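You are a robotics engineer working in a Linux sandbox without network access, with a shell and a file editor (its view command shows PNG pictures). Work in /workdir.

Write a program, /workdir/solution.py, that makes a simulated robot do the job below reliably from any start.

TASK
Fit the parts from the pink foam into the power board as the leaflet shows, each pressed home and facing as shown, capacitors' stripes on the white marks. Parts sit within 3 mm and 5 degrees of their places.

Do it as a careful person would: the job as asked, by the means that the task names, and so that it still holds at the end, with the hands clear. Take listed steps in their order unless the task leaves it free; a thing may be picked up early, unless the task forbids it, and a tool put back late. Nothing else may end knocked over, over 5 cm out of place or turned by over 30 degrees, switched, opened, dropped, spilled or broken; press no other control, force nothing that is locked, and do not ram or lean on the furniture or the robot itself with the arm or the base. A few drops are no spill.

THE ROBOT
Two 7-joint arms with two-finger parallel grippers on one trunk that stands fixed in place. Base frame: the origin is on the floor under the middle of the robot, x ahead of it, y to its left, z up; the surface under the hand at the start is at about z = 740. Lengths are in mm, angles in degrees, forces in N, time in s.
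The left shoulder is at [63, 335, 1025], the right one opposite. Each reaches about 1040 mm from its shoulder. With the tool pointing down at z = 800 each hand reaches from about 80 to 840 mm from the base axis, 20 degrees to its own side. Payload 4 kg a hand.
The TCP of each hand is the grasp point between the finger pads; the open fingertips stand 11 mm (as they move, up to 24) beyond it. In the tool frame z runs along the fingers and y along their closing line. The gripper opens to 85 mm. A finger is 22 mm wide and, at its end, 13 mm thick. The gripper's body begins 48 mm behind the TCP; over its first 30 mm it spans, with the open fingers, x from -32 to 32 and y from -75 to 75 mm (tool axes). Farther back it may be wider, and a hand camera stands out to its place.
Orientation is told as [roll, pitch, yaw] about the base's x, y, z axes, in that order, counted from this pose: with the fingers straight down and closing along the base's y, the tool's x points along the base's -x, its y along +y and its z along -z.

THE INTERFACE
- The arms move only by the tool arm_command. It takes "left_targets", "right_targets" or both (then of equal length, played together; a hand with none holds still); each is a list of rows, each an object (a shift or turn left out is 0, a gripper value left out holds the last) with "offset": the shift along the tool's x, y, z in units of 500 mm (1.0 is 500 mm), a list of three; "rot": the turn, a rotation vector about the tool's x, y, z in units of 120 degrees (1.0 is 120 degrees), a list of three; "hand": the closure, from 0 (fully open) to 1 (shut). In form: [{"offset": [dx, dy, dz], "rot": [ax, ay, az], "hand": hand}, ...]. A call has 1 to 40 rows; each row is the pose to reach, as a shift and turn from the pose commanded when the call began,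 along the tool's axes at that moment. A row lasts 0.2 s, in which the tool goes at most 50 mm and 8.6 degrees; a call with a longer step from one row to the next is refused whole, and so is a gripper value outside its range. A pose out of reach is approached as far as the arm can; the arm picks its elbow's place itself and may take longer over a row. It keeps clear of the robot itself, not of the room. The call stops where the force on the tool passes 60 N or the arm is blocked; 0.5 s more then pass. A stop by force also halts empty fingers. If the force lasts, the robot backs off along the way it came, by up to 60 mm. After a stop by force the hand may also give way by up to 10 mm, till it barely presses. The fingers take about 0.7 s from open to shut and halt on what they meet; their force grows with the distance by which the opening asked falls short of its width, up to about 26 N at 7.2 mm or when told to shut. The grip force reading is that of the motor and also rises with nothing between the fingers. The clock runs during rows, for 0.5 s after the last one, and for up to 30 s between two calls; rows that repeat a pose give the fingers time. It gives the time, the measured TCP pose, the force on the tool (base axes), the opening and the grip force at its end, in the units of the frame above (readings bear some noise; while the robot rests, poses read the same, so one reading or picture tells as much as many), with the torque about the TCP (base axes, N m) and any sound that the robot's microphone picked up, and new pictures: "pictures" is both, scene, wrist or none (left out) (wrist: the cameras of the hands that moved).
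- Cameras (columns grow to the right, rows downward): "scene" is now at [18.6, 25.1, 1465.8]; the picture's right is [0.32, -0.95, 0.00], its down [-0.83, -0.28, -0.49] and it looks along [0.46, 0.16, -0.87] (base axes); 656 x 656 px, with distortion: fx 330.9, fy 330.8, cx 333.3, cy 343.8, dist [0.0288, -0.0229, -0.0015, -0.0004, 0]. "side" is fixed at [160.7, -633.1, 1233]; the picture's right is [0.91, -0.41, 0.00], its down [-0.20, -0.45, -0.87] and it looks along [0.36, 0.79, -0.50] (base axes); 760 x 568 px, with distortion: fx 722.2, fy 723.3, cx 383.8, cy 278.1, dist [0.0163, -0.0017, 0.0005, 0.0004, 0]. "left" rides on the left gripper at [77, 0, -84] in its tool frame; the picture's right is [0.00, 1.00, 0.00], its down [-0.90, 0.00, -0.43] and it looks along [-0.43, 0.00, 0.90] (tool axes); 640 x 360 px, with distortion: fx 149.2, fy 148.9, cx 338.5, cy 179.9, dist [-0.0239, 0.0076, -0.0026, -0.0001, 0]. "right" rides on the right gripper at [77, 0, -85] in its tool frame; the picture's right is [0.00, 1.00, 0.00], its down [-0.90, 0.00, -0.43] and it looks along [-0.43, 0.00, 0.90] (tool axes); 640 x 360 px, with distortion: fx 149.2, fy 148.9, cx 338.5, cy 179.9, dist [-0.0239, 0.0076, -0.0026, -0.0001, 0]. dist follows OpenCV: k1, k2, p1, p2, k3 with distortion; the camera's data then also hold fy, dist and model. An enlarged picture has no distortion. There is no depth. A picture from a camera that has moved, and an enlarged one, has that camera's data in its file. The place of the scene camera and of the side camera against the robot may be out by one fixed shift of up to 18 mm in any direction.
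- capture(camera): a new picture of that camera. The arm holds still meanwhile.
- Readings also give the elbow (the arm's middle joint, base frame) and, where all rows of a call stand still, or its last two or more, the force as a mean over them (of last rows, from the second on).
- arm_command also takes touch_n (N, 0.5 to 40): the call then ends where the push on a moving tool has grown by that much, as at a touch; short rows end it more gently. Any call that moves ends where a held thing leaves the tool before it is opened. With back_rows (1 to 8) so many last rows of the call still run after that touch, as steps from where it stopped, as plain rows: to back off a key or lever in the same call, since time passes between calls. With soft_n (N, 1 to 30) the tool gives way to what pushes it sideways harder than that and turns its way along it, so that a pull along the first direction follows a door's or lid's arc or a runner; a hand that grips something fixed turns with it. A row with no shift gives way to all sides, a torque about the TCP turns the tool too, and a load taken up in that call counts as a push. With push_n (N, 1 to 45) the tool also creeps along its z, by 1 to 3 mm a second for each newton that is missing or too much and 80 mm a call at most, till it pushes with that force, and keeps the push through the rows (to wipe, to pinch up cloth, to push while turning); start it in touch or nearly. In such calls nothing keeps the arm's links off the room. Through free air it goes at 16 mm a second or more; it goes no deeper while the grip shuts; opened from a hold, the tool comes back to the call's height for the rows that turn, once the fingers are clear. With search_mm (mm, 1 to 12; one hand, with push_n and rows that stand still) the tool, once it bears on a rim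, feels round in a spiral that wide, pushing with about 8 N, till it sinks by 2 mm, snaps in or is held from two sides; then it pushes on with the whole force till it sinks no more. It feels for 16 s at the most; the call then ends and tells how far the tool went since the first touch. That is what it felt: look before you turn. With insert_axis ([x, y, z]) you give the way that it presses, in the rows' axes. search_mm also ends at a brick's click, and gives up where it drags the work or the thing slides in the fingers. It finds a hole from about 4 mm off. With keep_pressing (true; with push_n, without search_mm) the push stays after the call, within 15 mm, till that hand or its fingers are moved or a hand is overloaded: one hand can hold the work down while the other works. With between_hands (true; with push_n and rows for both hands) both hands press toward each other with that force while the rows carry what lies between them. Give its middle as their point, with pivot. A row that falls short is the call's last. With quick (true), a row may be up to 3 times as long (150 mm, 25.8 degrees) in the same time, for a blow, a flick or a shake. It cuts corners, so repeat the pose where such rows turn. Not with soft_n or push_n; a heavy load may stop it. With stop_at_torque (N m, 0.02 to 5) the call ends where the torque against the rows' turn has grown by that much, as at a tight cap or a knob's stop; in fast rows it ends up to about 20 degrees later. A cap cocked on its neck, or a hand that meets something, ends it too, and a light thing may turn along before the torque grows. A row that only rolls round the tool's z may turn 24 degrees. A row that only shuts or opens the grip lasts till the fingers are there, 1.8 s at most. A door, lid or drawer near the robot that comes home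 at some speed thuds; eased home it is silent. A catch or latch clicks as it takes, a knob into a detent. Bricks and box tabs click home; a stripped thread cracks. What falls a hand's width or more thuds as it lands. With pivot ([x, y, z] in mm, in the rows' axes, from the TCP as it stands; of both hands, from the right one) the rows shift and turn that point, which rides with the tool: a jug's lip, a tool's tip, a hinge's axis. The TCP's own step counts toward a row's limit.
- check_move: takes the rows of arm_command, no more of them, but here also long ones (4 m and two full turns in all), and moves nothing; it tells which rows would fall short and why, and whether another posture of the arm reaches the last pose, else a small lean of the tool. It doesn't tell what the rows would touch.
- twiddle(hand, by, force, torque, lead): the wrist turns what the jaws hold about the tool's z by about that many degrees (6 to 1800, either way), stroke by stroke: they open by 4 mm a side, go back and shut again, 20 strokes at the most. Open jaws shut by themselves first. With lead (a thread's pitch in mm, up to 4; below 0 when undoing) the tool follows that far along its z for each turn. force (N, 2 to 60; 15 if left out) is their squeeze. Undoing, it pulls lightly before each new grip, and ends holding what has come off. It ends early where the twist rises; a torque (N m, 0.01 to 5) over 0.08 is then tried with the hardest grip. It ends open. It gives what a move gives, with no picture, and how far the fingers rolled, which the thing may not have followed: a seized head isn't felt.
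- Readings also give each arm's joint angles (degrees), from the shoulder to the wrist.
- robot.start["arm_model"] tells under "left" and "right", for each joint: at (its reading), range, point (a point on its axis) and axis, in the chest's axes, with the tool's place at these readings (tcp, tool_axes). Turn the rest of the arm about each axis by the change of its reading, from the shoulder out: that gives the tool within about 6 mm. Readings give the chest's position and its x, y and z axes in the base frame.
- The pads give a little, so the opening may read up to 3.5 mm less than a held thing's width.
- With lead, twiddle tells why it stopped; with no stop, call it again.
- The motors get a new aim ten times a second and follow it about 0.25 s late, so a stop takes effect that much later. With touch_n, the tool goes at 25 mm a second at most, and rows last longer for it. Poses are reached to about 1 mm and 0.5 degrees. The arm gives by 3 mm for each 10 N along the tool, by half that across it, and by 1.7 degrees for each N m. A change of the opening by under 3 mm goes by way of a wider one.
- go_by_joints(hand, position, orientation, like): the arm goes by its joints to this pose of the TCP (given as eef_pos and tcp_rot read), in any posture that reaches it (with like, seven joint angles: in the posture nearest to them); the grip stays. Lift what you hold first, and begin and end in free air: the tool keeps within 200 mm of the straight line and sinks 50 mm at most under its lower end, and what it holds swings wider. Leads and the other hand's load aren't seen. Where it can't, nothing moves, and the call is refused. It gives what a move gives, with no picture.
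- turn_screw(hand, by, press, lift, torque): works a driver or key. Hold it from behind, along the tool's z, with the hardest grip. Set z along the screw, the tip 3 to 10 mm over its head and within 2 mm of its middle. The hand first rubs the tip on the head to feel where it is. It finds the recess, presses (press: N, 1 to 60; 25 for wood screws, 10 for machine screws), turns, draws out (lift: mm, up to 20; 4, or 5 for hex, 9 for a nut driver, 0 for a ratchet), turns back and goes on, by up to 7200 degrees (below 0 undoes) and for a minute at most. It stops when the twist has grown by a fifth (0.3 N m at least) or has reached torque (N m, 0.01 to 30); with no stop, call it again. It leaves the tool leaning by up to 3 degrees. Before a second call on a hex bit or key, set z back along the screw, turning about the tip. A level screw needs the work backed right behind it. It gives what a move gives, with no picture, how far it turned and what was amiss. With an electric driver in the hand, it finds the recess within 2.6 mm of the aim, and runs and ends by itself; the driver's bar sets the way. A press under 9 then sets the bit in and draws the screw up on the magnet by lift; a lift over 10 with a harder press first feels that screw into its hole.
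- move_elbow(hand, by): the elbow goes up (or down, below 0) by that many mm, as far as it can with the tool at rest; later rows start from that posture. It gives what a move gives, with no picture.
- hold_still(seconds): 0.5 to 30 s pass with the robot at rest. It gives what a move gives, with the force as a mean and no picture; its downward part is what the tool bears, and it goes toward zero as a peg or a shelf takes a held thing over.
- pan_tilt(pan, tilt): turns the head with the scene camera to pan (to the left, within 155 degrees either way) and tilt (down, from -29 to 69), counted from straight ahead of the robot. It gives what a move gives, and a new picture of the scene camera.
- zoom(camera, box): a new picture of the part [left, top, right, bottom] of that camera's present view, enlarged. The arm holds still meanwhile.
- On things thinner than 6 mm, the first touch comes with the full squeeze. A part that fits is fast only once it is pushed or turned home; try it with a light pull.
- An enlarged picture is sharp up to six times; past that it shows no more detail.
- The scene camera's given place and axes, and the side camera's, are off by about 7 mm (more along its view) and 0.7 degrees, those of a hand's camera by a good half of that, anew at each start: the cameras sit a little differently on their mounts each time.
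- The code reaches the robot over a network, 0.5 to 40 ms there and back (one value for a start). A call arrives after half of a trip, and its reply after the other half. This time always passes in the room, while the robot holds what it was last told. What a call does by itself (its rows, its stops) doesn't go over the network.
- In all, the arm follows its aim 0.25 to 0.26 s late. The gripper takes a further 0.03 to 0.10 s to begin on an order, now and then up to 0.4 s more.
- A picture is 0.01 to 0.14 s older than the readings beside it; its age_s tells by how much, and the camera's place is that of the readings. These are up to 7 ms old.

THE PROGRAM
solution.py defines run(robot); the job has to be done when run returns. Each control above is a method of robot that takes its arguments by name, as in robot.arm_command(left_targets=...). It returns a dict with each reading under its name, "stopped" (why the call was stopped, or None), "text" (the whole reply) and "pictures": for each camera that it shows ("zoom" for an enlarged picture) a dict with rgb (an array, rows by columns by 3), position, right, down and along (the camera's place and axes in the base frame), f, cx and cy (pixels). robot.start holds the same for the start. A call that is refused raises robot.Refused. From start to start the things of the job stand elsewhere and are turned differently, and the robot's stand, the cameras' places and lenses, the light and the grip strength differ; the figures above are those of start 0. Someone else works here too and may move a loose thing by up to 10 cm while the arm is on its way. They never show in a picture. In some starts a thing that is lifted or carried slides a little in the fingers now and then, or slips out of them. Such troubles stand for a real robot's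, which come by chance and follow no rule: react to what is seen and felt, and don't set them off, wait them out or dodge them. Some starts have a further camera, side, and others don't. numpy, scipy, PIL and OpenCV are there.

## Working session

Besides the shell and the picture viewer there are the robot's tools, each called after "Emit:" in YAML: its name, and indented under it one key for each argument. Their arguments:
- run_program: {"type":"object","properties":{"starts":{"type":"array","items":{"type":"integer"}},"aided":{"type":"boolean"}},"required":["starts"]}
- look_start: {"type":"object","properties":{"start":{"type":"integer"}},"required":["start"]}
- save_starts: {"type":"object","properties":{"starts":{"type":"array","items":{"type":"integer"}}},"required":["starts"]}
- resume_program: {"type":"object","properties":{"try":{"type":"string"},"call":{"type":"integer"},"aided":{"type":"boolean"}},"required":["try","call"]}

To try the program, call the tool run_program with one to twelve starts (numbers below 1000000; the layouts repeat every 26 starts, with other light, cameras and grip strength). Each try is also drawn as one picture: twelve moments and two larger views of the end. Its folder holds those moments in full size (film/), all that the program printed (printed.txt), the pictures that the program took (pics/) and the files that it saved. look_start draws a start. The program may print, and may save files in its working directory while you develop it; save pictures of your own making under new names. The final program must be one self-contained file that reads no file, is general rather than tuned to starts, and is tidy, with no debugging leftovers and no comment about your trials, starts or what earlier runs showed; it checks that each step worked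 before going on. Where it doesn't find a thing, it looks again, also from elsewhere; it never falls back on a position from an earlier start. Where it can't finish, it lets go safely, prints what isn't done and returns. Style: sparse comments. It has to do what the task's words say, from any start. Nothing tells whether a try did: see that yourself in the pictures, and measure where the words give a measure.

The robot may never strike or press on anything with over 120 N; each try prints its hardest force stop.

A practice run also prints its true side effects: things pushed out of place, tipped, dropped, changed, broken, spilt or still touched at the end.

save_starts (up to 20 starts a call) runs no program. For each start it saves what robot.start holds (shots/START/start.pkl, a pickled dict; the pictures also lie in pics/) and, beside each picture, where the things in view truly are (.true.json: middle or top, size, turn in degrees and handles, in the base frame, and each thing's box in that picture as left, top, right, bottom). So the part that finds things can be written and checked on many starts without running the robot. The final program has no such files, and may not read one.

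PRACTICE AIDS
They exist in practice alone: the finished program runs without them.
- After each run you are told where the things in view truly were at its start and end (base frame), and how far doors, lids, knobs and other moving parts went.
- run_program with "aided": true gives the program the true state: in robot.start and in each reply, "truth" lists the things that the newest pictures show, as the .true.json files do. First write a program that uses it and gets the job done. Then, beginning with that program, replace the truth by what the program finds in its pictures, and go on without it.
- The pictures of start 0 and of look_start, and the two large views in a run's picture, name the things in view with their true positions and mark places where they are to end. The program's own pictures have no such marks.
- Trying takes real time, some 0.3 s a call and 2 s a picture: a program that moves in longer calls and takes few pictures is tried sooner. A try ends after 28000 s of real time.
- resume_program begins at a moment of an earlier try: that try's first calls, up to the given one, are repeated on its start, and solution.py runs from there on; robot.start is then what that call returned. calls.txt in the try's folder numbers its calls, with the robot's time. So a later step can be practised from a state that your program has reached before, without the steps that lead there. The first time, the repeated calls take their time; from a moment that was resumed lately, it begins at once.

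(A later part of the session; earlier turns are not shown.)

```bash
cd /workdir; cat src/c_world.py
```

```text
# ---------------------------------------------------------------- the bench

FOAM_RISE, BOARD_RISE, PLATE_RISE, TALLEST = 13, 30, 8, 150
BOARD_SIZE, PLATE_SIZE = (250, 180), (274, 204)
LEAFLET_LEAN = 30
SLOTS = [(KINDS[key], np.array([x, y, 0.0])) for step in STEPS for key, x, y in step]


class Part:
    def __init__(self, kind, pose, score=1.0):
        self.kind, self.pose, self.score, self.failed = kind, pose, score, []

    @property
    def middle(self):
        return self.pose(self.kind.middle)

    @property
    def hull(self):
        return self.kind.hull.placed(self.pose)

    def overlaps(self, other):
        if np.linalg.norm(self.middle - other.middle) > self.kind.radius + other.kind.radius:
            return False
        shares = [np.mean(a.hull.distance(b.pose(b.kind.skin[::7])) < -1) for a, b in ((self, other), (other, self))]
        return max(shares) > 0.12


def disc(radius):
    return cv2.getStructuringElement(cv2.MORPH_ELLIPSE, (2 * radius + 1,) * 2)


def find_face(views, ground, z, centre=(500, 0), least=12000):
    """Pose and size of the largest level face of a colour, or None."""
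    grid = Grid(centre, 650, 2)
    votes, seen = (sum(view.flatten(mask(view.rgb).astype(np.float32), grid, z) * share for view, share in views)
                   for mask in (ground, lambda rgb: rgb[..., 0] >= 0))
    mask = cv2.morphologyEx((votes > 0.5 * seen + 1e-3).astype(np.uint8), cv2.MORPH_CLOSE, np.ones((3, 3)))
    outlines = cv2.findContours(cv2.morphologyEx(mask, cv2.MORPH_OPEN, np.ones((5, 5))), cv2.RETR_EXTERNAL,
                                cv2.CHAIN_APPROX_SIMPLE)[0]
    outline = max(outlines, key=cv2.contourArea, default=None)
    if outline is None or cv2.contourArea(outline) * grid.step ** 2 < least:
        return None
    (column, row), size, yaw = cv2.minAreaRect(outline)
    return Pose((*grid.at(row, column), z), turn(Z, yaw)), (np.array(size) + 1) * grid.step


def register(moving, fixed):
    """The level pose that lays one set of points best on another."""
    a, b = (points[:, 0] + 1j * points[:, 1] for points in (moving, fixed))
    spin = np.vdot(a - a.mean(), b - b.mean())
    R = turn(Z, np.degrees(np.angle(spin)))
    return Pose(fixed.mean(0) - R @ moving.mean(0), R)


class Bench:
    """Where everything is."""

    def __init__(self, foam, foam_size, board):
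        self.foam, self.foam_size, self.table = foam, foam_size, foam.p[2] - FOAM_RISE
        self.grid = Grid(foam.p + 60 * Y, (450, 660), 2)
        self.tall = np.zeros(self.grid.shape, np.float32)
        self.loose, self.fitted, self.phantoms = [], {}, []
        self.set_board(board)

    def set_board(self, board):
        self.board = board
        self.fixtures = [block(*self.foam_size + 6, (-FOAM_RISE, 0), 'ground').placed(self.foam),
                         block(*BOARD_SIZE, (-3, 0), 'ground').placed(board),
                         block(*PLATE_SIZE, (-BOARD_RISE, PLATE_RISE - BOARD_RISE), 'ground').placed(board)]
        self.faces = [block(*self.foam_size, (-0.1, 0)).placed(self.foam), self.fixtures[1]]
        self.floor = np.full(self.grid.shape, self.table, np.float32)
        for solid in self.fixtures[::-1]:
            corners = ((solid.corners[:, :2] - self.grid.low) / self.grid.step * 16).astype(np.int32)
            cv2.fillConvexPoly(self.floor, cv2.convexHull(corners), solid.corners[:, 2].max(), shift=4)
        for index, part in self.fitted.items():
            part.pose = self.slot(index)

    @property
    def parts(self):
        return self.loose + list(self.fitted.values())

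    def slot(self, index):
        return self.board.along(SLOTS[index][1])

    def holes(self, indices):
        return np.vstack([SLOTS[k][1] + np.pad(SLOTS[k][0].pins, ((0, 0), (0, 1))) for k in indices])

    def relief(self, without=None):
        """The height of everything but one part, for each cell."""
        heights = np.maximum(self.floor, self.table + self.tall)
        for part in self.parts:
            if part is not without:
                points = part.pose(part.kind.skin)
                np.maximum.at(heights, self.grid.cells(points), points[:, 2])
        return heights

    def skyline(self):
        """The height that a travelling hand keeps above."""
        return cv2.dilate(np.maximum(self.relief() + 8, self.table + 45), disc(5))

    def headroom(self, points, heights):
        return (points[:, 2] - heights[self.grid.cells(points)]).min()

    def obstacles(self, part):
        """Points on all that is around a part."""
        heights, points = self.relief(part), self.grid.points()
        near = np.linalg.norm(points - part.middle * [1, 1, 0], axis=-1) < 130
        drops = heights - cv2.erode(heights, np.ones((3, 3)))
        walls = [points[near & (drops > 3)] + (heights - share * drops)[near & (drops > 3)][:, None] * Z
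                 for share in (0.25, 0.5, 0.75)]
        return np.vstack([points[near] + heights[near][:, None] * Z] + walls)

    def free_spot(self, shoulders):
        """The place on the foam that has the most room and that both arms reach."""
        points = self.grid.points(self.foam.p[2])
        room = cv2.distanceTransform((self.relief() <= self.floor).astype(np.uint8), cv2.DIST_L2, 3) * self.grid.step
        edge = (self.foam_size / 2 - np.abs(self.foam.inv()(points)[..., :2])).min(-1)
        far = np.max([np.linalg.norm((points - shoulder)[..., :2], axis=-1) for shoulder in shoulders], 0)
        merit = np.minimum(room, 65) + np.minimum(edge, 55) - 0.3 * np.maximum(far, 600)
        return points[np.unravel_index(np.where(edge > 30, merit, -1e6).argmax(), self.grid.shape)]

    def place_board(self, views):
        """Finds the board by the holes that are still empty."""
        empty = self.holes([k for k in range(len(SLOTS)) if k not in self.fitted])
        dots = np.vstack([view.on_level(find_dots(view, self.board.p, printed_board), self.board.p[2])
                          for view in views])
        distinct = dots[np.unique(np.rint(dots / 3), axis=0, return_index=True)[1]]
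        tries = [(yaw, *best_shift(Pose(self.board.p, turn(Z, yaw))(empty)[:, :2], distinct[:, :2], 30, 2.5))
                 for yaw in np.arange(0, 360, 1.5)]
        yaw, shift, _ = max(tries, key=lambda result: result[2])
        pose = Pose(self.board.p + [*shift, 0], turn(Z, yaw))
        for tolerance in (2.5, 1.5, 1):
            gaps, nearest = cKDTree(pose(empty)).query(dots)
            good = gaps < tolerance
            if len(set(nearest[good])) < 0.6 * len(empty):
                raise Trouble('the holes of the board were not recognised')
            pose = register(empty[nearest[good]], dots[good])
        self.set_board(pose)

    def sights(self, kind, views, spot, slack=6, without=None, most=4):
        views = sorted((view for view in views if view.shows(spot, 4)), key=lambda view: -view.scale(spot))
        near = [part.hull for part in self.parts if part is not without and np.linalg.norm(part.middle - spot) < 70]
        return [Sight(view, kind, spot, slack, near + self.fixtures[:2]) for view in views[:most]]

    def search(self, kind, sights, spot):
        return search(kind, sights, spot, lambda points: self.floor[self.grid.cells(points)])[0]

    def rests(self, part):
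        """From 1 down: how well a part lies on the ground."""
        points = part.pose(part.kind.skin)
        gaps = points[:, 2] - self.floor[self.grid.cells(points)]
        sunk = -np.percentile(gaps[part.kind.skin[:, 2] > 0], 3)
        return 0.4 + 0.6 * np.exp(-(max(gaps.min() - 2, sunk - 2, 0) / 4) ** 2)


class Survey:
    """Finds the loose parts, and whatever else stands about, in views of the whole bench."""

    def __init__(self, bench, views):
        self.bench, self.views, self.grid = bench, views, bench.grid
        self.grounds = self.ground_pixels()
        self.background = surroundings(np.vstack([view.rgb[mask][::50] for view, mask in zip(views, self.grounds)]))

    def ground_pixels(self):
        """For each view, the pixels that show the bare table, foam or board."""
        bench, angles = self.bench, np.linspace(0, 2 * np.pi, 200)
        ring = bench.foam(np.c_[np.cos(angles), np.sin(angles), -np.ones(200)] * [*bench.foam_size / 2 + 60, FOAM_RISE])
        samples = [view.rgb[tuple(view.project(ring[view.shows(ring)]).astype(int).T[::-1])] for view in self.views]
        usual, masks = np.log(np.median(np.vstack(samples), 0) + 8).astype(np.float32), []
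        for view in self.views:
            red, green, blue = cv2.split(np.log(blur(view.rgb, 1) + np.float32(8)) - usual)
            table = (np.abs(red - green) < 0.13) & (np.abs(blue - green) < 0.13) & (green > -0.9)
            foam, board = (view.silhouette([face]) for face in bench.faces)
            ground = table | foam & pinkish(view.rgb) | board & orange(view.rgb)
            masks.append(ground & ~view.silhouette(view.covers, 12))
        return masks

    def carve(self, rises):
        """Bounds the height of unknown things: the way to any bit of ground that is seen is free."""
        known = self.bench.fixtures + [part.hull for part in self.bench.parts]
        masks = [cv2.erode((ground | view.silhouette(known, 5)).astype(np.uint8), disc(2))
                 for view, ground in zip(self.views, self.grounds)]
        lowest = np.full(self.grid.shape, TALLEST, np.float32)
        for rise in rises[::-1]:
            for view, mask in zip(self.views, masks):
                lowest[view.flatten(mask, self.grid, self.bench.table + rise) > 0] = rise
        return lowest

    def map_obstacles(self):
        lowest = self.carve(range(0, TALLEST, 10))
        bare = cv2.morphologyEx((lowest == 0).astype(np.uint8), cv2.MORPH_OPEN, disc(3)) > 0
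        ahead = np.indices(self.grid.shape)[1] - np.percentile(bare.argmax(1)[bare.any(1)], 30)
        tall = cv2.dilate(np.where((cv2.medianBlur(lowest, 5) > 30) & (ahead > 6), lowest, 0), disc(2))
        self.bench.tall = self.with_leaflet(tall)

    def with_leaflet(self, tall):
        """The leaflet leans back from the longest white line on the table behind the foam."""
        whites = [(view.rgb.min(-1) > np.maximum(0.72 * view.rgb.max(-1), 110)).astype(np.uint8) for view in self.views]
        white = sum(view.flatten(mask, self.grid, self.bench.table) for view, mask in zip(self.views, whites)) > 0
        cells = self.grid.points() - self.bench.foam.p
        white &= (cells[..., 0] > 0) & (cv2.dilate(tall, disc(4)) > 0)
        edge, lines = cells[np.arange(len(white)), white.argmax(1)][white.any(1)], []
        for yaw in np.arange(-30, 30, 0.5):
            depths = edge @ turn(Z, yaw)[:, 0]
            near = np.abs(depths - depths[:, None]) < 3
            lines += [(row.sum(), yaw, row) for row in near[np.argsort(near.sum(1))[-1:]]]
        count, yaw, on_line = max(lines, key=lambda line: line[0], default=(0, 0, 0))
        if count * self.grid.step < 150:
            return tall
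        foot, cells = edge[on_line] @ turn(Z, yaw), cells @ turn(Z, yaw)
        depth, span = cells[..., 0] - np.median(foot[:, 0]) + 3, np.percentile(foot[:, 1], [3, 97])
        ramp = np.clip(depth / np.tan(np.radians(LEAFLET_LEAN)), 0, 2 * TALLEST)
        return np.where((cells[..., 1] > span[0] - 15) & (cells[..., 1] < span[1] + 15) & (depth > -12), ramp, tall)

    def openness(self, lowest, kind):
        """For each cell, how likely a place it is for a part: ringed by ground, and with nothing over it."""
        reach = int(kind.radius / self.grid.step)
        ring = (disc(reach + 5) - np.pad(disc(reach), 5)).astype(np.float32)
        share = cv2.filter2D((lowest < 10).astype(np.float32), -1, ring / ring.sum())
        covered = cv2.dilate(cv2.medianBlur(lowest, 3), disc(4)) == TALLEST
        return (0.3 + 0.7 * share) ** 2 * np.where(covered, 0.4, np.where(self.bench.floor > self.bench.table + 20, 0.6, 1))

    def unexplained(self, view):
        """The pixels that show no hand, no known part and no dark rim of the foam or the board."""
        bench = self.bench
        rims = view.silhouette(bench.fixtures[::2], 2) & ~view.silhouette(bench.faces) & (view.rgb[..., 1] < 70)
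        return ~(rims | view.silhouette(view.covers + [part.hull for part in bench.parts], 3))

    def blots(self, kind, clear, openness):
        """The places where the views agree on a blot of a kind's colours and size, and their strengths."""
        grid, levels = Grid(self.bench.foam.p + 60 * Y, (330, 520), 3), self.bench.table + np.array([7, 16, 26, 38])
        table = [likeness(np.s_[:], paints, self.background).clip(0, 1) for paints in (kind.paints[:1], kind.paints)]
        table, total = np.pad(np.array([*table, np.ones_like(table[0])], np.float32).T, ((0, 1), (0, 0))), 0
        for view, mask in zip(self.views, clear):
            image = cv2.resize(np.take(table, np.where(mask, view.bins, len(table) - 1)[::2, ::2], 0), view.size)
            total = total + np.array([view.flatten(image, grid, z) for z in levels])
        cells, wide, strengths = self.grid.cells(grid.points()), 0.3 * kind.radius / grid.step, []
        for share, z in zip(total[..., :2] / (total[..., 2:] + 0.3), levels):
            contrast = (blur(share, wide) - blur(share, 3 * wide)).clip(0)
            strengths.append(np.sqrt(contrast.prod(-1)) * openness[cells] * (z > self.bench.floor[cells] - 2))
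        best, level = np.max(strengths, 0), np.argmax(strengths, 0)
        rows, columns = np.nonzero((best == cv2.dilate(best, disc(int(wide + 2)))) & (best > 0.02))
        order = np.argsort(-best[rows, columns])
        return zip(np.c_[grid.at(rows, columns), levels[level[rows, columns]]][order], best[rows, columns][order])

    def find_parts(self):
        """Fits models at the likeliest places, then at the places that these leave unexplained."""
        bench, tries, tried = self.bench, [], 2 * self.bench.phantoms
        wanted = [kind for k, (kind, _) in enumerate(SLOTS) if k not in bench.fitted]
        for part in bench.loose:
            sights = bench.sights(part.kind, self.views, part.middle, without=part)
            if sights:
                pose, score = refine(part.kind, sights, part.pose, (1, 1, 1, 3, 3, 3), bands=(2.0, 1.4))
                tries += [part] if score > 0.15 else []
                part.score = score
        bench.loose = list(tries)
        for least in (0.15, 0.1, 0.1, 0.03):
            lowest, clear = self.carve([3, 60, 90]), [self.unexplained(view) for view in self.views]
            for kind in dict.fromkeys(wanted):
                missing = wanted.count(kind) - sum(part.kind is kind for part in bench.loose)
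                if not missing and (least < 0.1 or all(p.score > 0.3 for p in bench.loose if p.kind is kind)):
                    continue
                openness = self.openness(lowest, kind)
                spots = [spot for spot, strength in self.blots(kind, clear, openness)
                         if (missing or strength > 0.15) and
                         sum(other is kind and np.linalg.norm(spot - place) < 8 for other, place in tried) < 2]
                for spot in spots[:missing + 1]:
                    tried.append((kind, spot))
                    sights = bench.sights(kind, self.views, spot, 10)
                    if sights:
                        part = Part(kind, *refine(kind, sights, bench.search(kind, sights, spot), bands=(2.0, 1.4)))
                        part.score *= openness[self.grid.cells(part.middle)] * bench.rests(part)
                        tries.append(part)
            bench.loose, left = [], list(wanted)
            for part in sorted(tries, key=lambda part: -part.score * part.kind.radius ** 0.5):
                if part.score > least and part.kind in left and not any(map(part.overlaps, bench.parts)):
                    left.remove(part.kind)
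                    bench.loose.append(part)
```

```bash
cd /workdir; cat src/d_arm.py src/e_grasp.py
```

```text
# ---------------------------------------------------------------- arms

class Chain:
    """The kinematics of one arm."""

    def __init__(self, start, side):
        model = start['arm_model'][side]
        chest = Pose(start['chest position'], np.array(start['chest axes']).T)
        self.at = np.array(model['at'])
        self.points = chest(model['point'])
        self.axes = unit(model['axis']) @ chest.R.T
        self.tool = chest @ Pose(model['tcp'], Rotation.from_matrix(np.array(model['tool_axes']).T).as_matrix())
        self.limits = np.array(model['range'])
        self.limits[3] += 6, 3
        self.limits[5, 0] = 8
        self.shoulder = self.points[1]

    def forward(self, q):
        R, t, points, axes = np.eye(3), np.zeros(3), [], []
        for point, axis, change in zip(self.points, self.axes, q - self.at):
            points.append(R @ point + t)
            axes.append(R @ axis)
            R = R @ turn(axis, change)
            t = points[-1] - R @ point
        return Pose(t, R) @ self.tool, np.array(points), np.array(axes)

    def follow(self, q, goal):
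        """The joints after the least motion to the goal, or None."""
        for _ in range(6):
            pose, points, axes = self.forward(q)
            error = np.r_[(goal.p - pose.p) / 300, np.radians(rotvec(goal.R @ pose.R.T))]
            size = np.linalg.norm(error)
            if size < 2e-3:
                return q
            J = np.vstack([np.cross(axes, pose.p - points).T / 300, axes.T])
            step = J.T @ np.linalg.solve(J @ J.T + 1e-4 * np.eye(6), error)
            q = q + np.degrees(step) * min(1, 0.5 / np.abs(step).max())
        return None

    def room(self, q):
        """How far the nearest joint is from its end."""
        return min((q - self.limits[:, 0]).min(), (self.limits[:, 1] - q).min())


def between(a, b, extra_turn=0):
    """Row poses from a to b: a straight line, a turn about the vertical and the least tilt."""
    x, y, z, w = Rotation.from_matrix(b.R @ a.R.T).as_quat()
    yaw = wrap(2 * np.degrees(np.arctan2(z, w)))
    tilt = rotvec(turn(Z, -yaw) @ b.R @ a.R.T)
    yaw += extra_turn
    n = max(np.linalg.norm(b.p - a.p) / 45, np.linalg.norm([*tilt[:2], abs(yaw) + abs(tilt[2])]) / 8)
    n = max(int(np.ceil(n)), 1)
    return [Pose(a.p + (b.p - a.p) * t, turn(Z, yaw * t) @ from_rotvec(tilt * t) @ a.R)
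            for t in np.arange(1, n + 1) / n]


def lifted(pose, level):
    return pose.moved(max(level - pose.p[2], 0) * Z)


def levelled(pose):
    return Pose(pose.p, align(pose.R[:, 2], -Z) @ pose.R)


class Arm:
    def __init__(self, robot, side):
        self.side, self.chain, self.lens = side, Chain(robot.start, side), Lens()
        self.read(robot.start)
        self.aim, self.opening = self.pose, self.width
        self.camera = robot.start['pictures'][side]
        self.mount = self.pose.inv() @ View(self.camera, self.lens).told
        self.sign = 1 if side == 'left' else -1
        self.home = np.array([480, 560 * self.sign, 970])
        self.load = self.hold = None

    def read(self, reply):
        R = Rotation.from_euler('xyz', reply[self.side + '_tcp_rot'], degrees=True).as_matrix()
        self.pose = Pose(reply[self.side + '_eef_pos'], R @ TOOL_DOWN)
        self.q = np.array(reply[self.side + '_joint angles'])
        self.width = reply[self.side + '_width']

    def stretch(self, pose):
        """The distance from the shoulder to the wrist."""
        return np.linalg.norm(pose.along(-310 * Z).p - self.chain.shoulder)

    def reaches(self, pose):
        return 250 < self.stretch(pose) < 731

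    def strain(self, point):
        """How awkward it is to reach straight down to a point."""
        stretch = self.stretch(upright(point + 30 * Z, 0))
        return max(290 - stretch, stretch - 680, 0) / 40

    def route(self, stops, start=None, q=None):
        """Row poses through the stops that keep all joints off their ends, and the last joints."""
        q, start, rows = self.q if q is None else q, start or self.aim, []
        for stop in stops:
            for extra in (0, 360, -360) if self.reaches(stop) and start.gap(stop)[1] > 5 else (0,):
                leg, joints = between(start, stop, extra), q
                for pose in leg:
                    before, joints = joints, self.chain.follow(joints, pose)
                    if joints is None or np.abs(joints - before).max() > 30 or \
                            self.chain.room(joints) < min(4, self.chain.room(q) - 0.5):
                        break
                else:
                    break
            else:
                return None, None
            rows, q, start = rows + leg + [stop], joints, stop
        return rows, q


class Body:
    """Both arms, and the calls that move them and take their pictures."""

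    def __init__(self, robot):
        self.robot, self.bench = robot, None
        self.arms = self.left, self.right = Arm(robot, 'left'), Arm(robot, 'right')

    def note(self, reply):
        for arm in self.arms:
            arm.read(reply)
        return reply

    def play(self, arm, rows, opening=None, **options):
        """Plays row poses. Gives the reply of the last call."""
        if opening is not None:
            arm.opening = min(opening, 85)
        grip = {} if opening is None else {'hand': float(1 - arm.opening / 85)}
        while True:
            steps = list(itertools.takewhile(lambda step: step.gap(Pose())[1] < 165,
                                             (arm.aim.inv() @ pose for pose in rows[:40])))
            targets = [dict(grip, offset=(step.p / 500).tolist(), rot=(rotvec(step.R) / 120).tolist()) for step in steps]
            reply = self.note(self.robot.arm_command(**{arm.side + '_targets': targets}, **options))
            goal, rows = rows[len(steps) - 1], rows[len(steps):]
            distance, twist = arm.pose.gap(goal)
            astray = bool(reply['stopped']) or distance > 8 or twist > 3
            arm.aim = arm.pose if astray or 'push_n' in options else goal
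            if arm.load and (arm.width < 3 or 'left the tool' in (reply['stopped'] or '')):
                arm.load = None
                raise Lost('a part slipped out of the fingers')
            if astray and not options:
                raise Trouble(f"the {arm.side} arm was held up: {reply['stopped']}")
            if astray or not rows:
                return reply

    def line(self, arm, goal, opening=None, step=45, **options):
        """Moves straight to the goal in rows of at most step mm."""
        start, w = arm.aim, rotvec(goal.R @ arm.aim.R.T)
        n = int(np.ceil(max(start.gap(goal)[0] / step, np.linalg.norm(w) / 8, 1)))
        rows = [Pose(start.p + (goal.p - start.p) * t, from_rotvec(w * t) @ start.R) for t in np.arange(1, n + 1) / n]
        return self.play(arm, rows, opening, **options)

    def creep(self, arm, goal, touch=5):
        """Goes slowly to the goal or to a touch. Gives how far it is short along its way."""
        way = unit(goal.p - arm.aim.p)
        self.line(arm, goal, step=3, touch_n=touch)
        return (goal.p - arm.pose.p) @ way

    def trim(self, arm, goal, tolerance=0.4):
        """Takes out what the friction of the joints leaves over."""
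        for _ in range(3):
            error = goal.p - arm.pose.p
            if np.linalg.norm(error) < tolerance:
                break
            self.play(arm, [arm.aim.moved(0.8 * error)])

    def grip(self, arm, opening):
        self.play(arm, [arm.aim], opening)

    def outline(self, arm, opening=None):
        """Points on a hand and its load, in the tool's frame."""
        points = hand_points(max(arm.width, opening or 0))
        return np.vstack([points, arm.hold(arm.load.kind.skin[::15])]) if arm.load else points

    def path(self, arm, goal, start=None, q=None, points=None):
        """Rows to the goal that pass low over everything, and the last joints."""
        if not arm.reaches(goal):
            return None, None
        start, q = start or arm.aim, arm.q if q is None else q
        points, skyline = self.outline(arm) if points is None else points, self.bench.skyline()

        def leg(a, b, joints):
            rows, end = arm.route([b], a, joints)
            if rows is None:
                return None, None
            swept = np.array([pose(np.vstack([np.zeros(3), points])) for pose in [a] + rows])
            swept = np.vstack([swept[:-1] * (1 - t) + swept[1:] * t for t in (0, 1 / 3, 2 / 3)])
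            lack = (skyline[self.bench.grid.cells(swept)] - swept[..., 2]).max(1)
            if lack.max() <= 0:
                return rows, end
            level = (swept[:, 0, 2] + lack)[lack > 0].max()
            return arm.route([lifted(a, level), lifted(b, level), b], a, joints)

        def drawn_in(pose):
            out = (pose.p - arm.chain.shoulder) * [1, 1, 0]
            near = levelled(pose).moved(unit(out) * np.clip(np.linalg.norm(out), 400, 560) - out)
            return lifted(near, near.p[2] - self.bench.headroom(near(points), skyline))

        for stops in ([goal], [drawn_in(goal), goal], [drawn_in(start), drawn_in(goal), goal]):
            rows, joints = [], q
            for a, b in zip([start] + stops, stops):
                more, joints = leg(a, b, joints)
                if more is None:
                    break
                rows += more
            else:
                return rows, joints
        return None, None

    def travel(self, arm, goal, opening=None):
        rows, _ = self.path(arm, goal, points=self.outline(arm, opening))
        if rows is None:
            raise Trouble(f'the {arm.side} arm found no way')
        self.play(arm, rows, opening)

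    def raise_elbow(self, arm):
        _, (_, shoulder, _, elbow, _, wrist, _), _ = arm.chain.forward(arm.q)
        if abs((elbow - shoulder) @ unit(np.cross(wrist - shoulder, Z))) > 60:
            self.note(self.robot.move_elbow(hand=arm.side, by=200))

    def park(self, arm):
        if np.linalg.norm(arm.aim.p - arm.home) < 20:
            return
        swing = heading(arm.home - arm.chain.shoulder) - heading(arm.aim.along(-310 * Z).p - arm.chain.shoulder)
        for more in (0, 45, -45, 90, -90):
            rows, _ = self.path(arm, Pose(arm.home, turn(Z, swing + more) @ levelled(arm.aim).R))
            if rows:
                self.play(arm, rows)
                return self.raise_elbow(arm)
        self.line(arm, Pose(arm.aim.p * [1, 1, 0] + 950 * Z, arm.aim.R), touch_n=20)
        self.note(self.robot.go_by_joints(hand=arm.side, position=arm.home.tolist(), orientation=[0, 0, 180],
                                          like=[-30 * arm.sign, 25, 0, 90, 0, 65, 0]))
        arm.aim = arm.pose

    def other(self, arm):
        return self.right if arm is self.left else self.left

    def covers(self):
        return [solid.placed(arm.pose) for arm in self.arms for solid in hand_solids(arm.width)]

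    def enlarge(self, arm, centre, zoom):
        size = np.array(arm.camera['rgb'].shape[1::-1])
        half = size / zoom / 2
        centre = np.clip(np.array([arm.camera['cx'], arm.camera['cy']]) + arm.camera['f'] * np.array(centre), half, size - half)
        box = np.r_[centre - half, centre + half].astype(int).tolist()
        return self.robot.zoom(camera=arm.side, box=box)['pictures']['zoom']

    def look(self, arm, target, zoom=4):
        seen = (arm.pose @ arm.mount).inv()(target)
        return View(self.enlarge(arm, seen[:2] / seen[2], zoom), arm.lens, self.covers())

    def look_wide(self, arm):
        tiles = [self.enlarge(arm, (u, v), 3.2) for v in (-0.75, -0.05) for u in (-0.63, 0.63)]
        return View(stitch(tiles), arm.lens, self.covers())


# ---------------------------------------------------------------- grasps

PAD, HOVER = 11, 45


def lip(kind):
    """How much of a part's top the giving hand leaves to the taking one."""
    return np.clip(0.4 * kind.height, 5.5, 9) + 1.5


def contact(points, tip):
    """How pads that end at z = tip meet points in the tool's frame: the middle, the width and how poor it is."""
    under = points[(np.abs(points[:, 0]) < PAD - 1) & (points[:, 2] < tip - 1)]
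    if len(under) < 12:
        return 0, 0, np.inf
    ends = under[:, 1].min(), under[:, 1].max()
    patches = [under[np.abs(under[:, 1] - y) < 0.5][:, ::2] for y in ends]
    first, last = np.max([p.min(0) for p in patches], 0), np.min([p.max(0) for p in patches], 0)
    bite, length, centre = tip - first[1], last[0] - first[0], points[:, 0].mean()
    lever = max(first[0] - centre, centre - last[0], 0)
    poor = max(9 - bite, 0) / 5 + max(10 - length, 0) / 8 + lever / 10
    return np.mean(ends), np.ptp(ends), poor if bite > 3.8 and (last > first - 0.8).all() else np.inf


def seated(kind, hold, opening):
    """The pose that a part takes in the tool's frame when the pads squeeze it."""
    axes = np.vstack([hold.R.T, -hold.R.T])
    across = axes[axes[:, 1].argmax()]
    if kind.rolls and abs(hold.R[1, 2]) < 0.7:
        across = Y - hold.R[1, 2] * hold.R[:, 2]
    hold = hold.turned(align(across, Y), hold(kind.middle))
    return hold.moved(-contact(hold(kind.skin), fingertip(opening))[0] * Y)


def resting(kind, hold):
    """The side on which a held part can lie with the least lean of the tool, as a direction in the tool's frame."""
    top = hold.R[:, 2]
    sides = [sign * axis for axis in hold.R.T[:2] for sign in (1, -1)]
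    if kind.rolls:
        sides = [Z - top[2] * top] if abs(top[2]) < 0.99 else [X, -X]
    if len(kind.pins) > 2:
        sides.append(-top)
    return unit(max(sides, key=lambda side: unit(side)[2] - 2 * abs(unit(side)[1]) - 0.01 * side[0]))


class Grasp:
    """A way to take a part. Its role is to 'fit' it, to 'give' it to the other hand or to 'move' it."""

    def __init__(self, arm, role, part, pose, width, opening, cost):
        self.arm, self.role, self.part, self.hold = arm, role, part, pose.inv() @ part.pose
        self.width, self.opening, self.cost = width, opening, cost

    @property
    def pose(self):
        return self.part.pose @ self.hold.inv()

    @property
    def hover(self):
        return self.pose.along(-HOVER * Z)


def orientations(part):
    """The turns of the tool in which the pads meet a part squarely, from above."""
    x, y, top = part.pose.R.T
    closings = [x, y]
    if part.kind.rolls:
        level = unit(np.cross(top, Z)) if abs(top[2]) < 0.99 else x
        closings = [turn(top, a) @ level for a in (range(0, 180, 20) if abs(top[2]) > 0.8 else (0,))]
    for closing, start in [(closing, top) for closing in closings] + [(top, x)]:
        if abs(closing[2]) < 0.65:
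            for pitch, side in itertools.product(range(0, 360, 15), (1, -1)):
                along = turn(closing, pitch) @ start
                if angle(along, -Z) < 50:
                    yield np.c_[np.cross(side * closing, along), side * closing, along]


def roles(part, R):
    """What a grasp with this turn of the tool is good for, and at what cost."""
    hold = Pose(R=R.T @ part.pose.R)
    top, lean = hold.R[:, 2], angle(R[:, 2], -Z) / 25
    off_top, endwise = angle(top, -Z), abs(top[1]) > 0.9
    if not endwise and off_top < 31:
        yield 'fit', lean + off_top / 30
    if not endwise and off_top > 89 and top[0] < 0.01:
        yield 'give', lean + (off_top - 90) / 60
    yield 'move', 3 + lean + 2 * endwise + max(angle(resting(part.kind, hold), Z) - 45, 0) / 8


def place_fingers(part, R, role, obstacles):
    """The best place of the pads for a turn of the tool: its cost, pose, width and opening."""
    kind, frame = part.kind, Pose(part.middle, R)
    endwise = abs(R[:, 1] @ part.pose.R[:, 2]) > 0.9
    own = frame.inv()(part.pose(kind.skin[endwise | (kind.skin[:, 2] > 0)]))
    deepest = own[:, 2].min() + (min(14, kind.height - 6) if role == 'fit' else 22)
    span = own[own[:, 2] < deepest + 2, 1]
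    frame, own = frame.along((span.max() + span.min()) / 2 * Y), own - (span.max() + span.min()) / 2 * Y
    others = frame.inv()(obstacles)
    others = others[(np.abs(others[:, :2]) < 139).all(1)]
    depths = np.full((280, 280), 1e3)
    np.minimum.at(depths, tuple((others[:, :2] + 140.5).astype(int).T), others[:, 2])

    slides = np.arange(int(own[:, 0].min()) - 6, own[:, 0].max() + 7, 1).astype(int)
    tips = np.full(len(slides), min(deepest, own[:, 2].max() + 3))
    if role == 'give':
        top = R.T @ part.pose.R[:, 2]
        spare = kind.height - lip(kind) - kind.middle[2] - top[0] * slides - PAD * abs(top[0])
        tips = np.minimum(tips, spare / max(top[2], 1e-3))

    best = (np.inf,)
    for play, doubt in ((5, 0), (3, 0.7), (1.5, 2)):
        if best[0] <= doubt:
            break
        width, limits = np.ptp(span), tips
        for index, (xs, ys, zs) in enumerate(hand_boxes(width + 2 * play, width)[:11]):
            side, below = (play / 2, 1.5) if index < 4 else (play + 1, 4)
            left, right = (np.array([xs, ys]) + [-side, side] + 140.5).astype(int).T
            profile = depths[:, left[1]:right[1] + 1].min(1)
            lows = np.array([profile[left[0] + slide:right[0] + slide + 1].min() for slide in slides])
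            limits = np.minimum(limits, lows - zs[1] - below + fingertip(width))
        for slide, tip in zip(slides, limits):
            _, held, poor = contact(own - slide * X, tip)
            cost = doubt + poor + abs(slide) / 50
            if cost < best[0] and held > width - (1 if endwise else 7):
                best = cost, frame.along((slide, 0, tip - fingertip(held))), held, width + 2 * play
    return best


def taking(kind, pose, across, side):
    """The pose and width with which the left hand takes a part by its top, with its x along a given line."""
    x = side * unit(across)
    z = unit(x * (x @ pose.R[:, 2]) - pose.R[:, 2])
    frame = Pose(pose(kind.middle * [1, 0, 0] + (kind.height - lip(kind) + 1.5) * Z), np.c_[x, np.cross(z, x), z])
    frame = frame.along(frame.inv()(pose(kind.middle)) * X)
    middle, width, _ = contact(frame.inv()(pose(kind.skin)), 0)
    return frame.along((0, middle, -fingertip(width))), width
```

```bash
cd /workdir; sed -n 1,240p src/f_job.py
```

```text
# ---------------------------------------------------------------- the job

SURVEY = {'right': [(40, -250), (-140, -250), (-140, -20), (40, -20)], 'left': [(-140, 200), (40, 200)]}
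CALIBRATION = [(0, 0, 230, 0), (0, -25, 190, 90), (60, 22, 220, -50), (120, 0, 230, 0), (180, 20, 220, -50),
               (90, -25, 190, 90)]
INSPECTION = [(60, 75, 75), (60, -75, 75), (0, 0, 70)]


class Job(Body):

    # Finding things

    def find_foam(self):
        picture = self.robot.start['pictures']['scene']
        for pan, tilt in ((0, 60), (25, 55), (-25, 55), (0, 40), (None, None)):
            foam = find_face([(View(picture, Lens()), 1)], pinkish, 740 + FOAM_RISE, least=25000)
            if foam:
                self.bench = Bench(*foam, Pose(foam[0].p + (0, 360, BOARD_RISE - FOAM_RISE)))
                return
            if pan is not None:
                for arm in self.arms:
                    self.line(arm, Pose(arm.home, arm.aim.R))
                picture = self.robot.pan_tilt(pan=pan, tilt=tilt)['pictures']['scene']
        raise Trouble('the pink foam was not found')

    def vantage(self, arm, eye, yaw=0, pitch=0):
        """Brings a camera to a place, or as near as the arm gets."""
        pose = upright(np.zeros(3), yaw, pitch)
        inward, skyline = unit((arm.chain.shoulder - eye) * [1, 1, 0]), self.bench.skyline()
        for pull, more in itertools.product(range(0, 300, 30), (0, 15, -15)):
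            goal = Pose(R=turn(Z, more) @ pose.R)
            goal.p = eye + pull * inward - goal.R @ arm.mount.p
            if self.bench.headroom(goal(self.outline(arm)), skyline) > 0:
                rows, _ = self.path(arm, goal)
                if rows:
                    self.play(arm, rows, 85)
                    return True
        return False

    def circle(self, arm, centre, stands):
        sign = 1 if arm is self.left else -1
        return [self.look(arm, centre, 2.6) for yaw, pitch, height, back in stands
                if self.vantage(arm, centre + height * Z - back * turn(Z, sign * yaw) @ X, sign * yaw, pitch)]

    def overview(self, shift):
        views = []
        for arm in (self.right, self.left):
            self.park(self.other(arm))
            for place in SURVEY[arm.side]:
                if self.vantage(arm, self.bench.foam.p + (*place, 300 - FOAM_RISE) + shift):
                    views.append(self.look_wide(arm))
        return views

    def prepare(self):
        self.find_foam()
        views, bench = self.overview(np.zeros(3)), self.bench
        board = find_face([(view, 1) for view in views], orange, bench.board.p[2], least=25000)
        if not board:
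            raise Trouble('the board was not found')
        bench.set_board(board[0])
        close = self.circle(self.left, bench.board.p, CALIBRATION)
        bench.board.p[2] = calibrate(close + [v for v in views if v.lens is self.left.lens], bench.board.p, printed_board)
        self.park(self.left)
        above = self.circle(self.right, bench.foam.p, CALIBRATION)
        bench.foam.p[2] = calibrate(above + [v for v in views if v.lens is self.right.lens], bench.foam.p, pinkish)
        bench.table = (bench.foam.p[2] - FOAM_RISE + bench.board.p[2] - BOARD_RISE) / 2
        bench.place_board(close)
        self.take_stock(views)

    def take_stock(self, views):
        bench = self.bench
        foam = find_face([(view, 1) for view in views], pinkish, bench.foam.p[2], least=25000)
        if foam:
            bench.foam, bench.foam_size = foam
            bench.set_board(bench.board)
        survey = Survey(bench, views)
        survey.find_parts()
        survey.map_obstacles()

    def search_again(self):
        self.take_stock(self.overview(RANDOM.uniform((-40, -60, -50), (20, 60, 0))))

    def inspect(self, part, preferred):
        """Looks at a loose part from near by, and improves its pose and those of its neighbours."""
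        spot, skyline, points = part.middle, self.bench.skyline(), hand_points(60)
        tries = itertools.product(self.arms, (0, 20, -20, 35), range(-180, 180, 30))
        for arm, tilt, yaw in sorted(tries, key=lambda t: abs(t[1]) + abs(t[2]) / 20 + 25 * (t[0] is not preferred)):
            R = turn(unit(np.cross(spot - arm.chain.shoulder, Z)), tilt) @ turn(Z, yaw) @ levelled(arm.aim).R
            poses = [Pose(spot - R @ offset, R) for offset in INSPECTION]
            lacks = [max(-self.bench.headroom(pose(points), skyline), 0) for pose in poses]
            poses = [pose.moved(lack * Z) for pose, lack in zip(poses, lacks)]
            if max(lacks) < 45 and all(map(arm.reaches, poses)):
                rows, q = self.path(arm, poses[0], points=points)
                if rows and arm.route(poses[1:], poses[0], q)[0]:
                    break
        else:
            raise Trouble(f'the {part.kind.name} is out of reach')
        self.park(self.other(arm))
        views = []
        for pose in poses:
            self.travel(arm, pose, 60)
            views.append(self.look(arm, spot))
        self.raise_elbow(arm)
        self.recognise(part, views)

    def recognise(self, part, views):
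        bench, kind = self.bench, part.kind
        for other in bench.loose:
            if other is not part and np.linalg.norm(other.middle - part.middle) < kind.radius + other.kind.radius + 25:
                sights = bench.sights(other.kind, views, other.middle, without=other)
                if len(sights) > 1:
                    pose, score = refine(other.kind, sights, other.pose)
                    other.pose = pose if score > 0.15 else other.pose
        sights = bench.sights(kind, views, part.middle, without=part)
        guesses = [refine(kind, sights, pose) for pose in (part.pose, bench.search(kind, sights, part.middle))]
        part.pose, part.score, _ = settle(kind, sights, max(guesses, key=lambda guess: guess[1])[0])
        if part.score < 0.15:
            bench.phantoms.append((kind, part.middle))
            bench.loose.remove(part)
            raise Lost(f'the {kind.name} is not where it was seen')

    # Planning

    def takers(self, index):
        """The arms that can seat a part in a slot, with how awkward that is."""
        spot = self.bench.slot(index).p
        return {arm: arm.strain(spot) + (arm is self.right) / 2 for arm in self.arms
                if arm.reaches(upright(spot + 30 * Z, 0)) and arm.reaches(upright(spot + 90 * Z, 0))}

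    def plan(self, part, index=None):
        """The best grasp that an arm can make, or None. Without a slot, the part is only to be moved."""
        takers = {} if index is None else self.takers(index)
        hands = {'fit': takers, 'give': {self.other(arm): cost for arm, cost in takers.items()},
                 'move': {arm: arm.strain(part.middle) / 10 for arm in self.arms}}
        options = [(cost + more, role, arm, R) for R in orientations(part) for role, cost in roles(part, R)
                   for arm, more in hands[role].items() if arm.reaches(Pose(part.middle, R).along(-HOVER * Z))]
        obstacles, relief, best = self.bench.obstacles(part), self.bench.relief(part), None
        for cost, role, arm, R in sorted(options, key=lambda option: option[0]):
            if best and cost >= best.cost:
                break
            poor, *place = place_fingers(part, R, role, obstacles)
            if place and self.bench.headroom(place[0](hand_points(place[2], np.s_[9:])), relief) > 8:
                cost += poor + 2.5 * sum(gap < 8 and twist < 20 for gap, twist in map(place[0].gap, part.failed))
                grasp = Grasp(arm, role, part, *place, cost)
                if (not best or cost < best.cost) and self.feasible(grasp, index):
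                    best = grasp
        return best

    def feasible(self, grasp, index):
        arm = grasp.arm
        rows, q = self.path(arm, grasp.hover, points=hand_points(max(grasp.opening, arm.width)))
        if rows and arm.route([grasp.pose, grasp.pose.moved((HOVER - 10) * Z)], grasp.hover, q)[0]:
            return grasp.role != 'fit' or bool(self.seat_poses(arm, index, grasp.hold, grasp.opening, grasp.hover, q))
        return False

    def seat_poses(self, arm, index, hold, opening, start=None, q=None):
        """The poses of a hand that seat its part, the nearest first."""
        bench, found = self.bench, []
        for spin in (0,) if SLOTS[index][0].faces else (0, 180):
            goal = bench.slot(index) @ Pose(R=turn(Z, spin)) @ hold.inv()
            rows, end = self.path(arm, goal.moved(HOVER * Z), start, q)
            if rows and arm.route([goal], rows[-1], end)[0] and \
                    bench.headroom(goal(hand_points(opening, step=4)), bench.relief()) > 0:
                found.append((len(rows) + max(abs(end[6]) - 150, 0) * 3, goal))
        return [goal for _, goal in sorted(found, key=lambda item: item[0])]

    def stations(self):
        """Turns of the two hands' common frame over the foam, with the place where they meet."""
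        for lean, shift in itertools.product((15, 0, 30, -15), (-15, -70, 40)):
            yield turn(Y, lean), self.bench.foam.p + shift * X

    def clearance(self, centre, clouds):
        """How far a meeting of the hands must be raised."""
        return max(-self.bench.headroom(np.vstack(clouds), self.bench.skyline()), self.bench.table + 70 - centre[2]) + 5

    # Handling

    def pick(self, grasp):
        arm, part, bench = grasp.arm, grasp.part, self.bench
        self.park(self.other(arm))
        self.travel(arm, grasp.hover, grasp.opening)
        sights = bench.sights(part.kind, [self.look(arm, part.middle)], part.middle, without=part)
        if not sights or refine(part.kind, sights, part.pose, (0.7, 0.7, 0.7, 2, 2, 2), bands=(1.4, 0.8))[1] < 0.3 * part.score:
            part.failed.append(grasp.pose)
            raise Trouble(f'the {part.kind.name} has moved')
        goal = grasp.pose
        part.failed.append(goal)
        depth = fingertip(grasp.width) - grasp.hold(part.kind.skin)[:, 2].min()
        self.line(arm, goal.along(-(depth + 5) * Z))
        self.trim(arm, goal.along(-(depth + 5) * Z), 0.7)
        if self.creep(arm, goal) > 2.5:
            raise Trouble(f'a finger met something beside the {part.kind.name}')
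        if arm.aim is arm.pose:
            self.line(arm, arm.aim.along(-0.7 * Z))
        else:
            self.trim(arm, goal, 0.7)
        hold = arm.pose.inv() @ part.pose
        self.grip(arm, 0)
        if abs(arm.width - grasp.width + 0.5) > 2.5:
            self.grip(arm, grasp.opening)
            raise Trouble(f'the fingers did not close on the {part.kind.name} as planned')
        bench.loose.remove(part)
        arm.load, arm.hold = part, seated(part.kind, hold, arm.width)
        self.line(arm, arm.aim.moved(10 * Z), step=5)
        self.line(arm, arm.aim.moved((HOVER - 20) * Z))

    def put_down(self, arm):
        """Lays the load on the foam."""
        bench, part, hold = self.bench, arm.load, arm.hold
        self.park(self.other(arm))
        spot, down = bench.free_spot([a.chain.shoulder for a in self.arms]), resting(part.kind, hold)
        pitch = np.clip(np.degrees(np.arctan2(down[0], down[2])), -45, 45)
        points, relief = self.outline(arm), bench.relief()
        for yaw in sorted(range(-180, 180, 30), key=abs):
            R = turn(Z, yaw) @ levelled(arm.aim).R @ turn(Y, -pitch)
            goal = Pose(spot - R @ hold(part.kind.middle), R)
            rise = -bench.headroom(goal(points), relief)
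            goal = goal.moved(rise * Z)
            if goal(hold(part.kind.skin))[:, 2].min() < spot[2] + 6 and self.path(arm, goal.moved(HOVER * Z))[0] and \
                    arm.reaches(goal):
                break
        else:
            raise Trouble(f'there is no place to put the {part.kind.name} down')
        self.travel(arm, goal.moved(HOVER * Z))
        self.line(arm, goal.moved(8 * Z))
        self.creep(arm, goal.moved(-4 * Z), 3)
        self.line(arm, arm.aim.moved(0.6 * Z))
        part.pose, part.failed, arm.load = arm.pose @ hold, [], None
        bench.loose.append(part)
        self.line(arm, arm.aim, arm.width + 4)
        self.grip(arm, arm.width + 10)
        self.line(arm, arm.aim.along(-HOVER * Z))

    def measure(self, arm, turns_over):
        """Fits the pose of the load in the hand, from both hands' cameras."""
        kind, pose = arm.load.kind, arm.pose @ arm.hold
        centre = pose(kind.middle)
        sights = [Sight(self.look(eye, centre, 5), kind, centre) for eye in self.arms]
```

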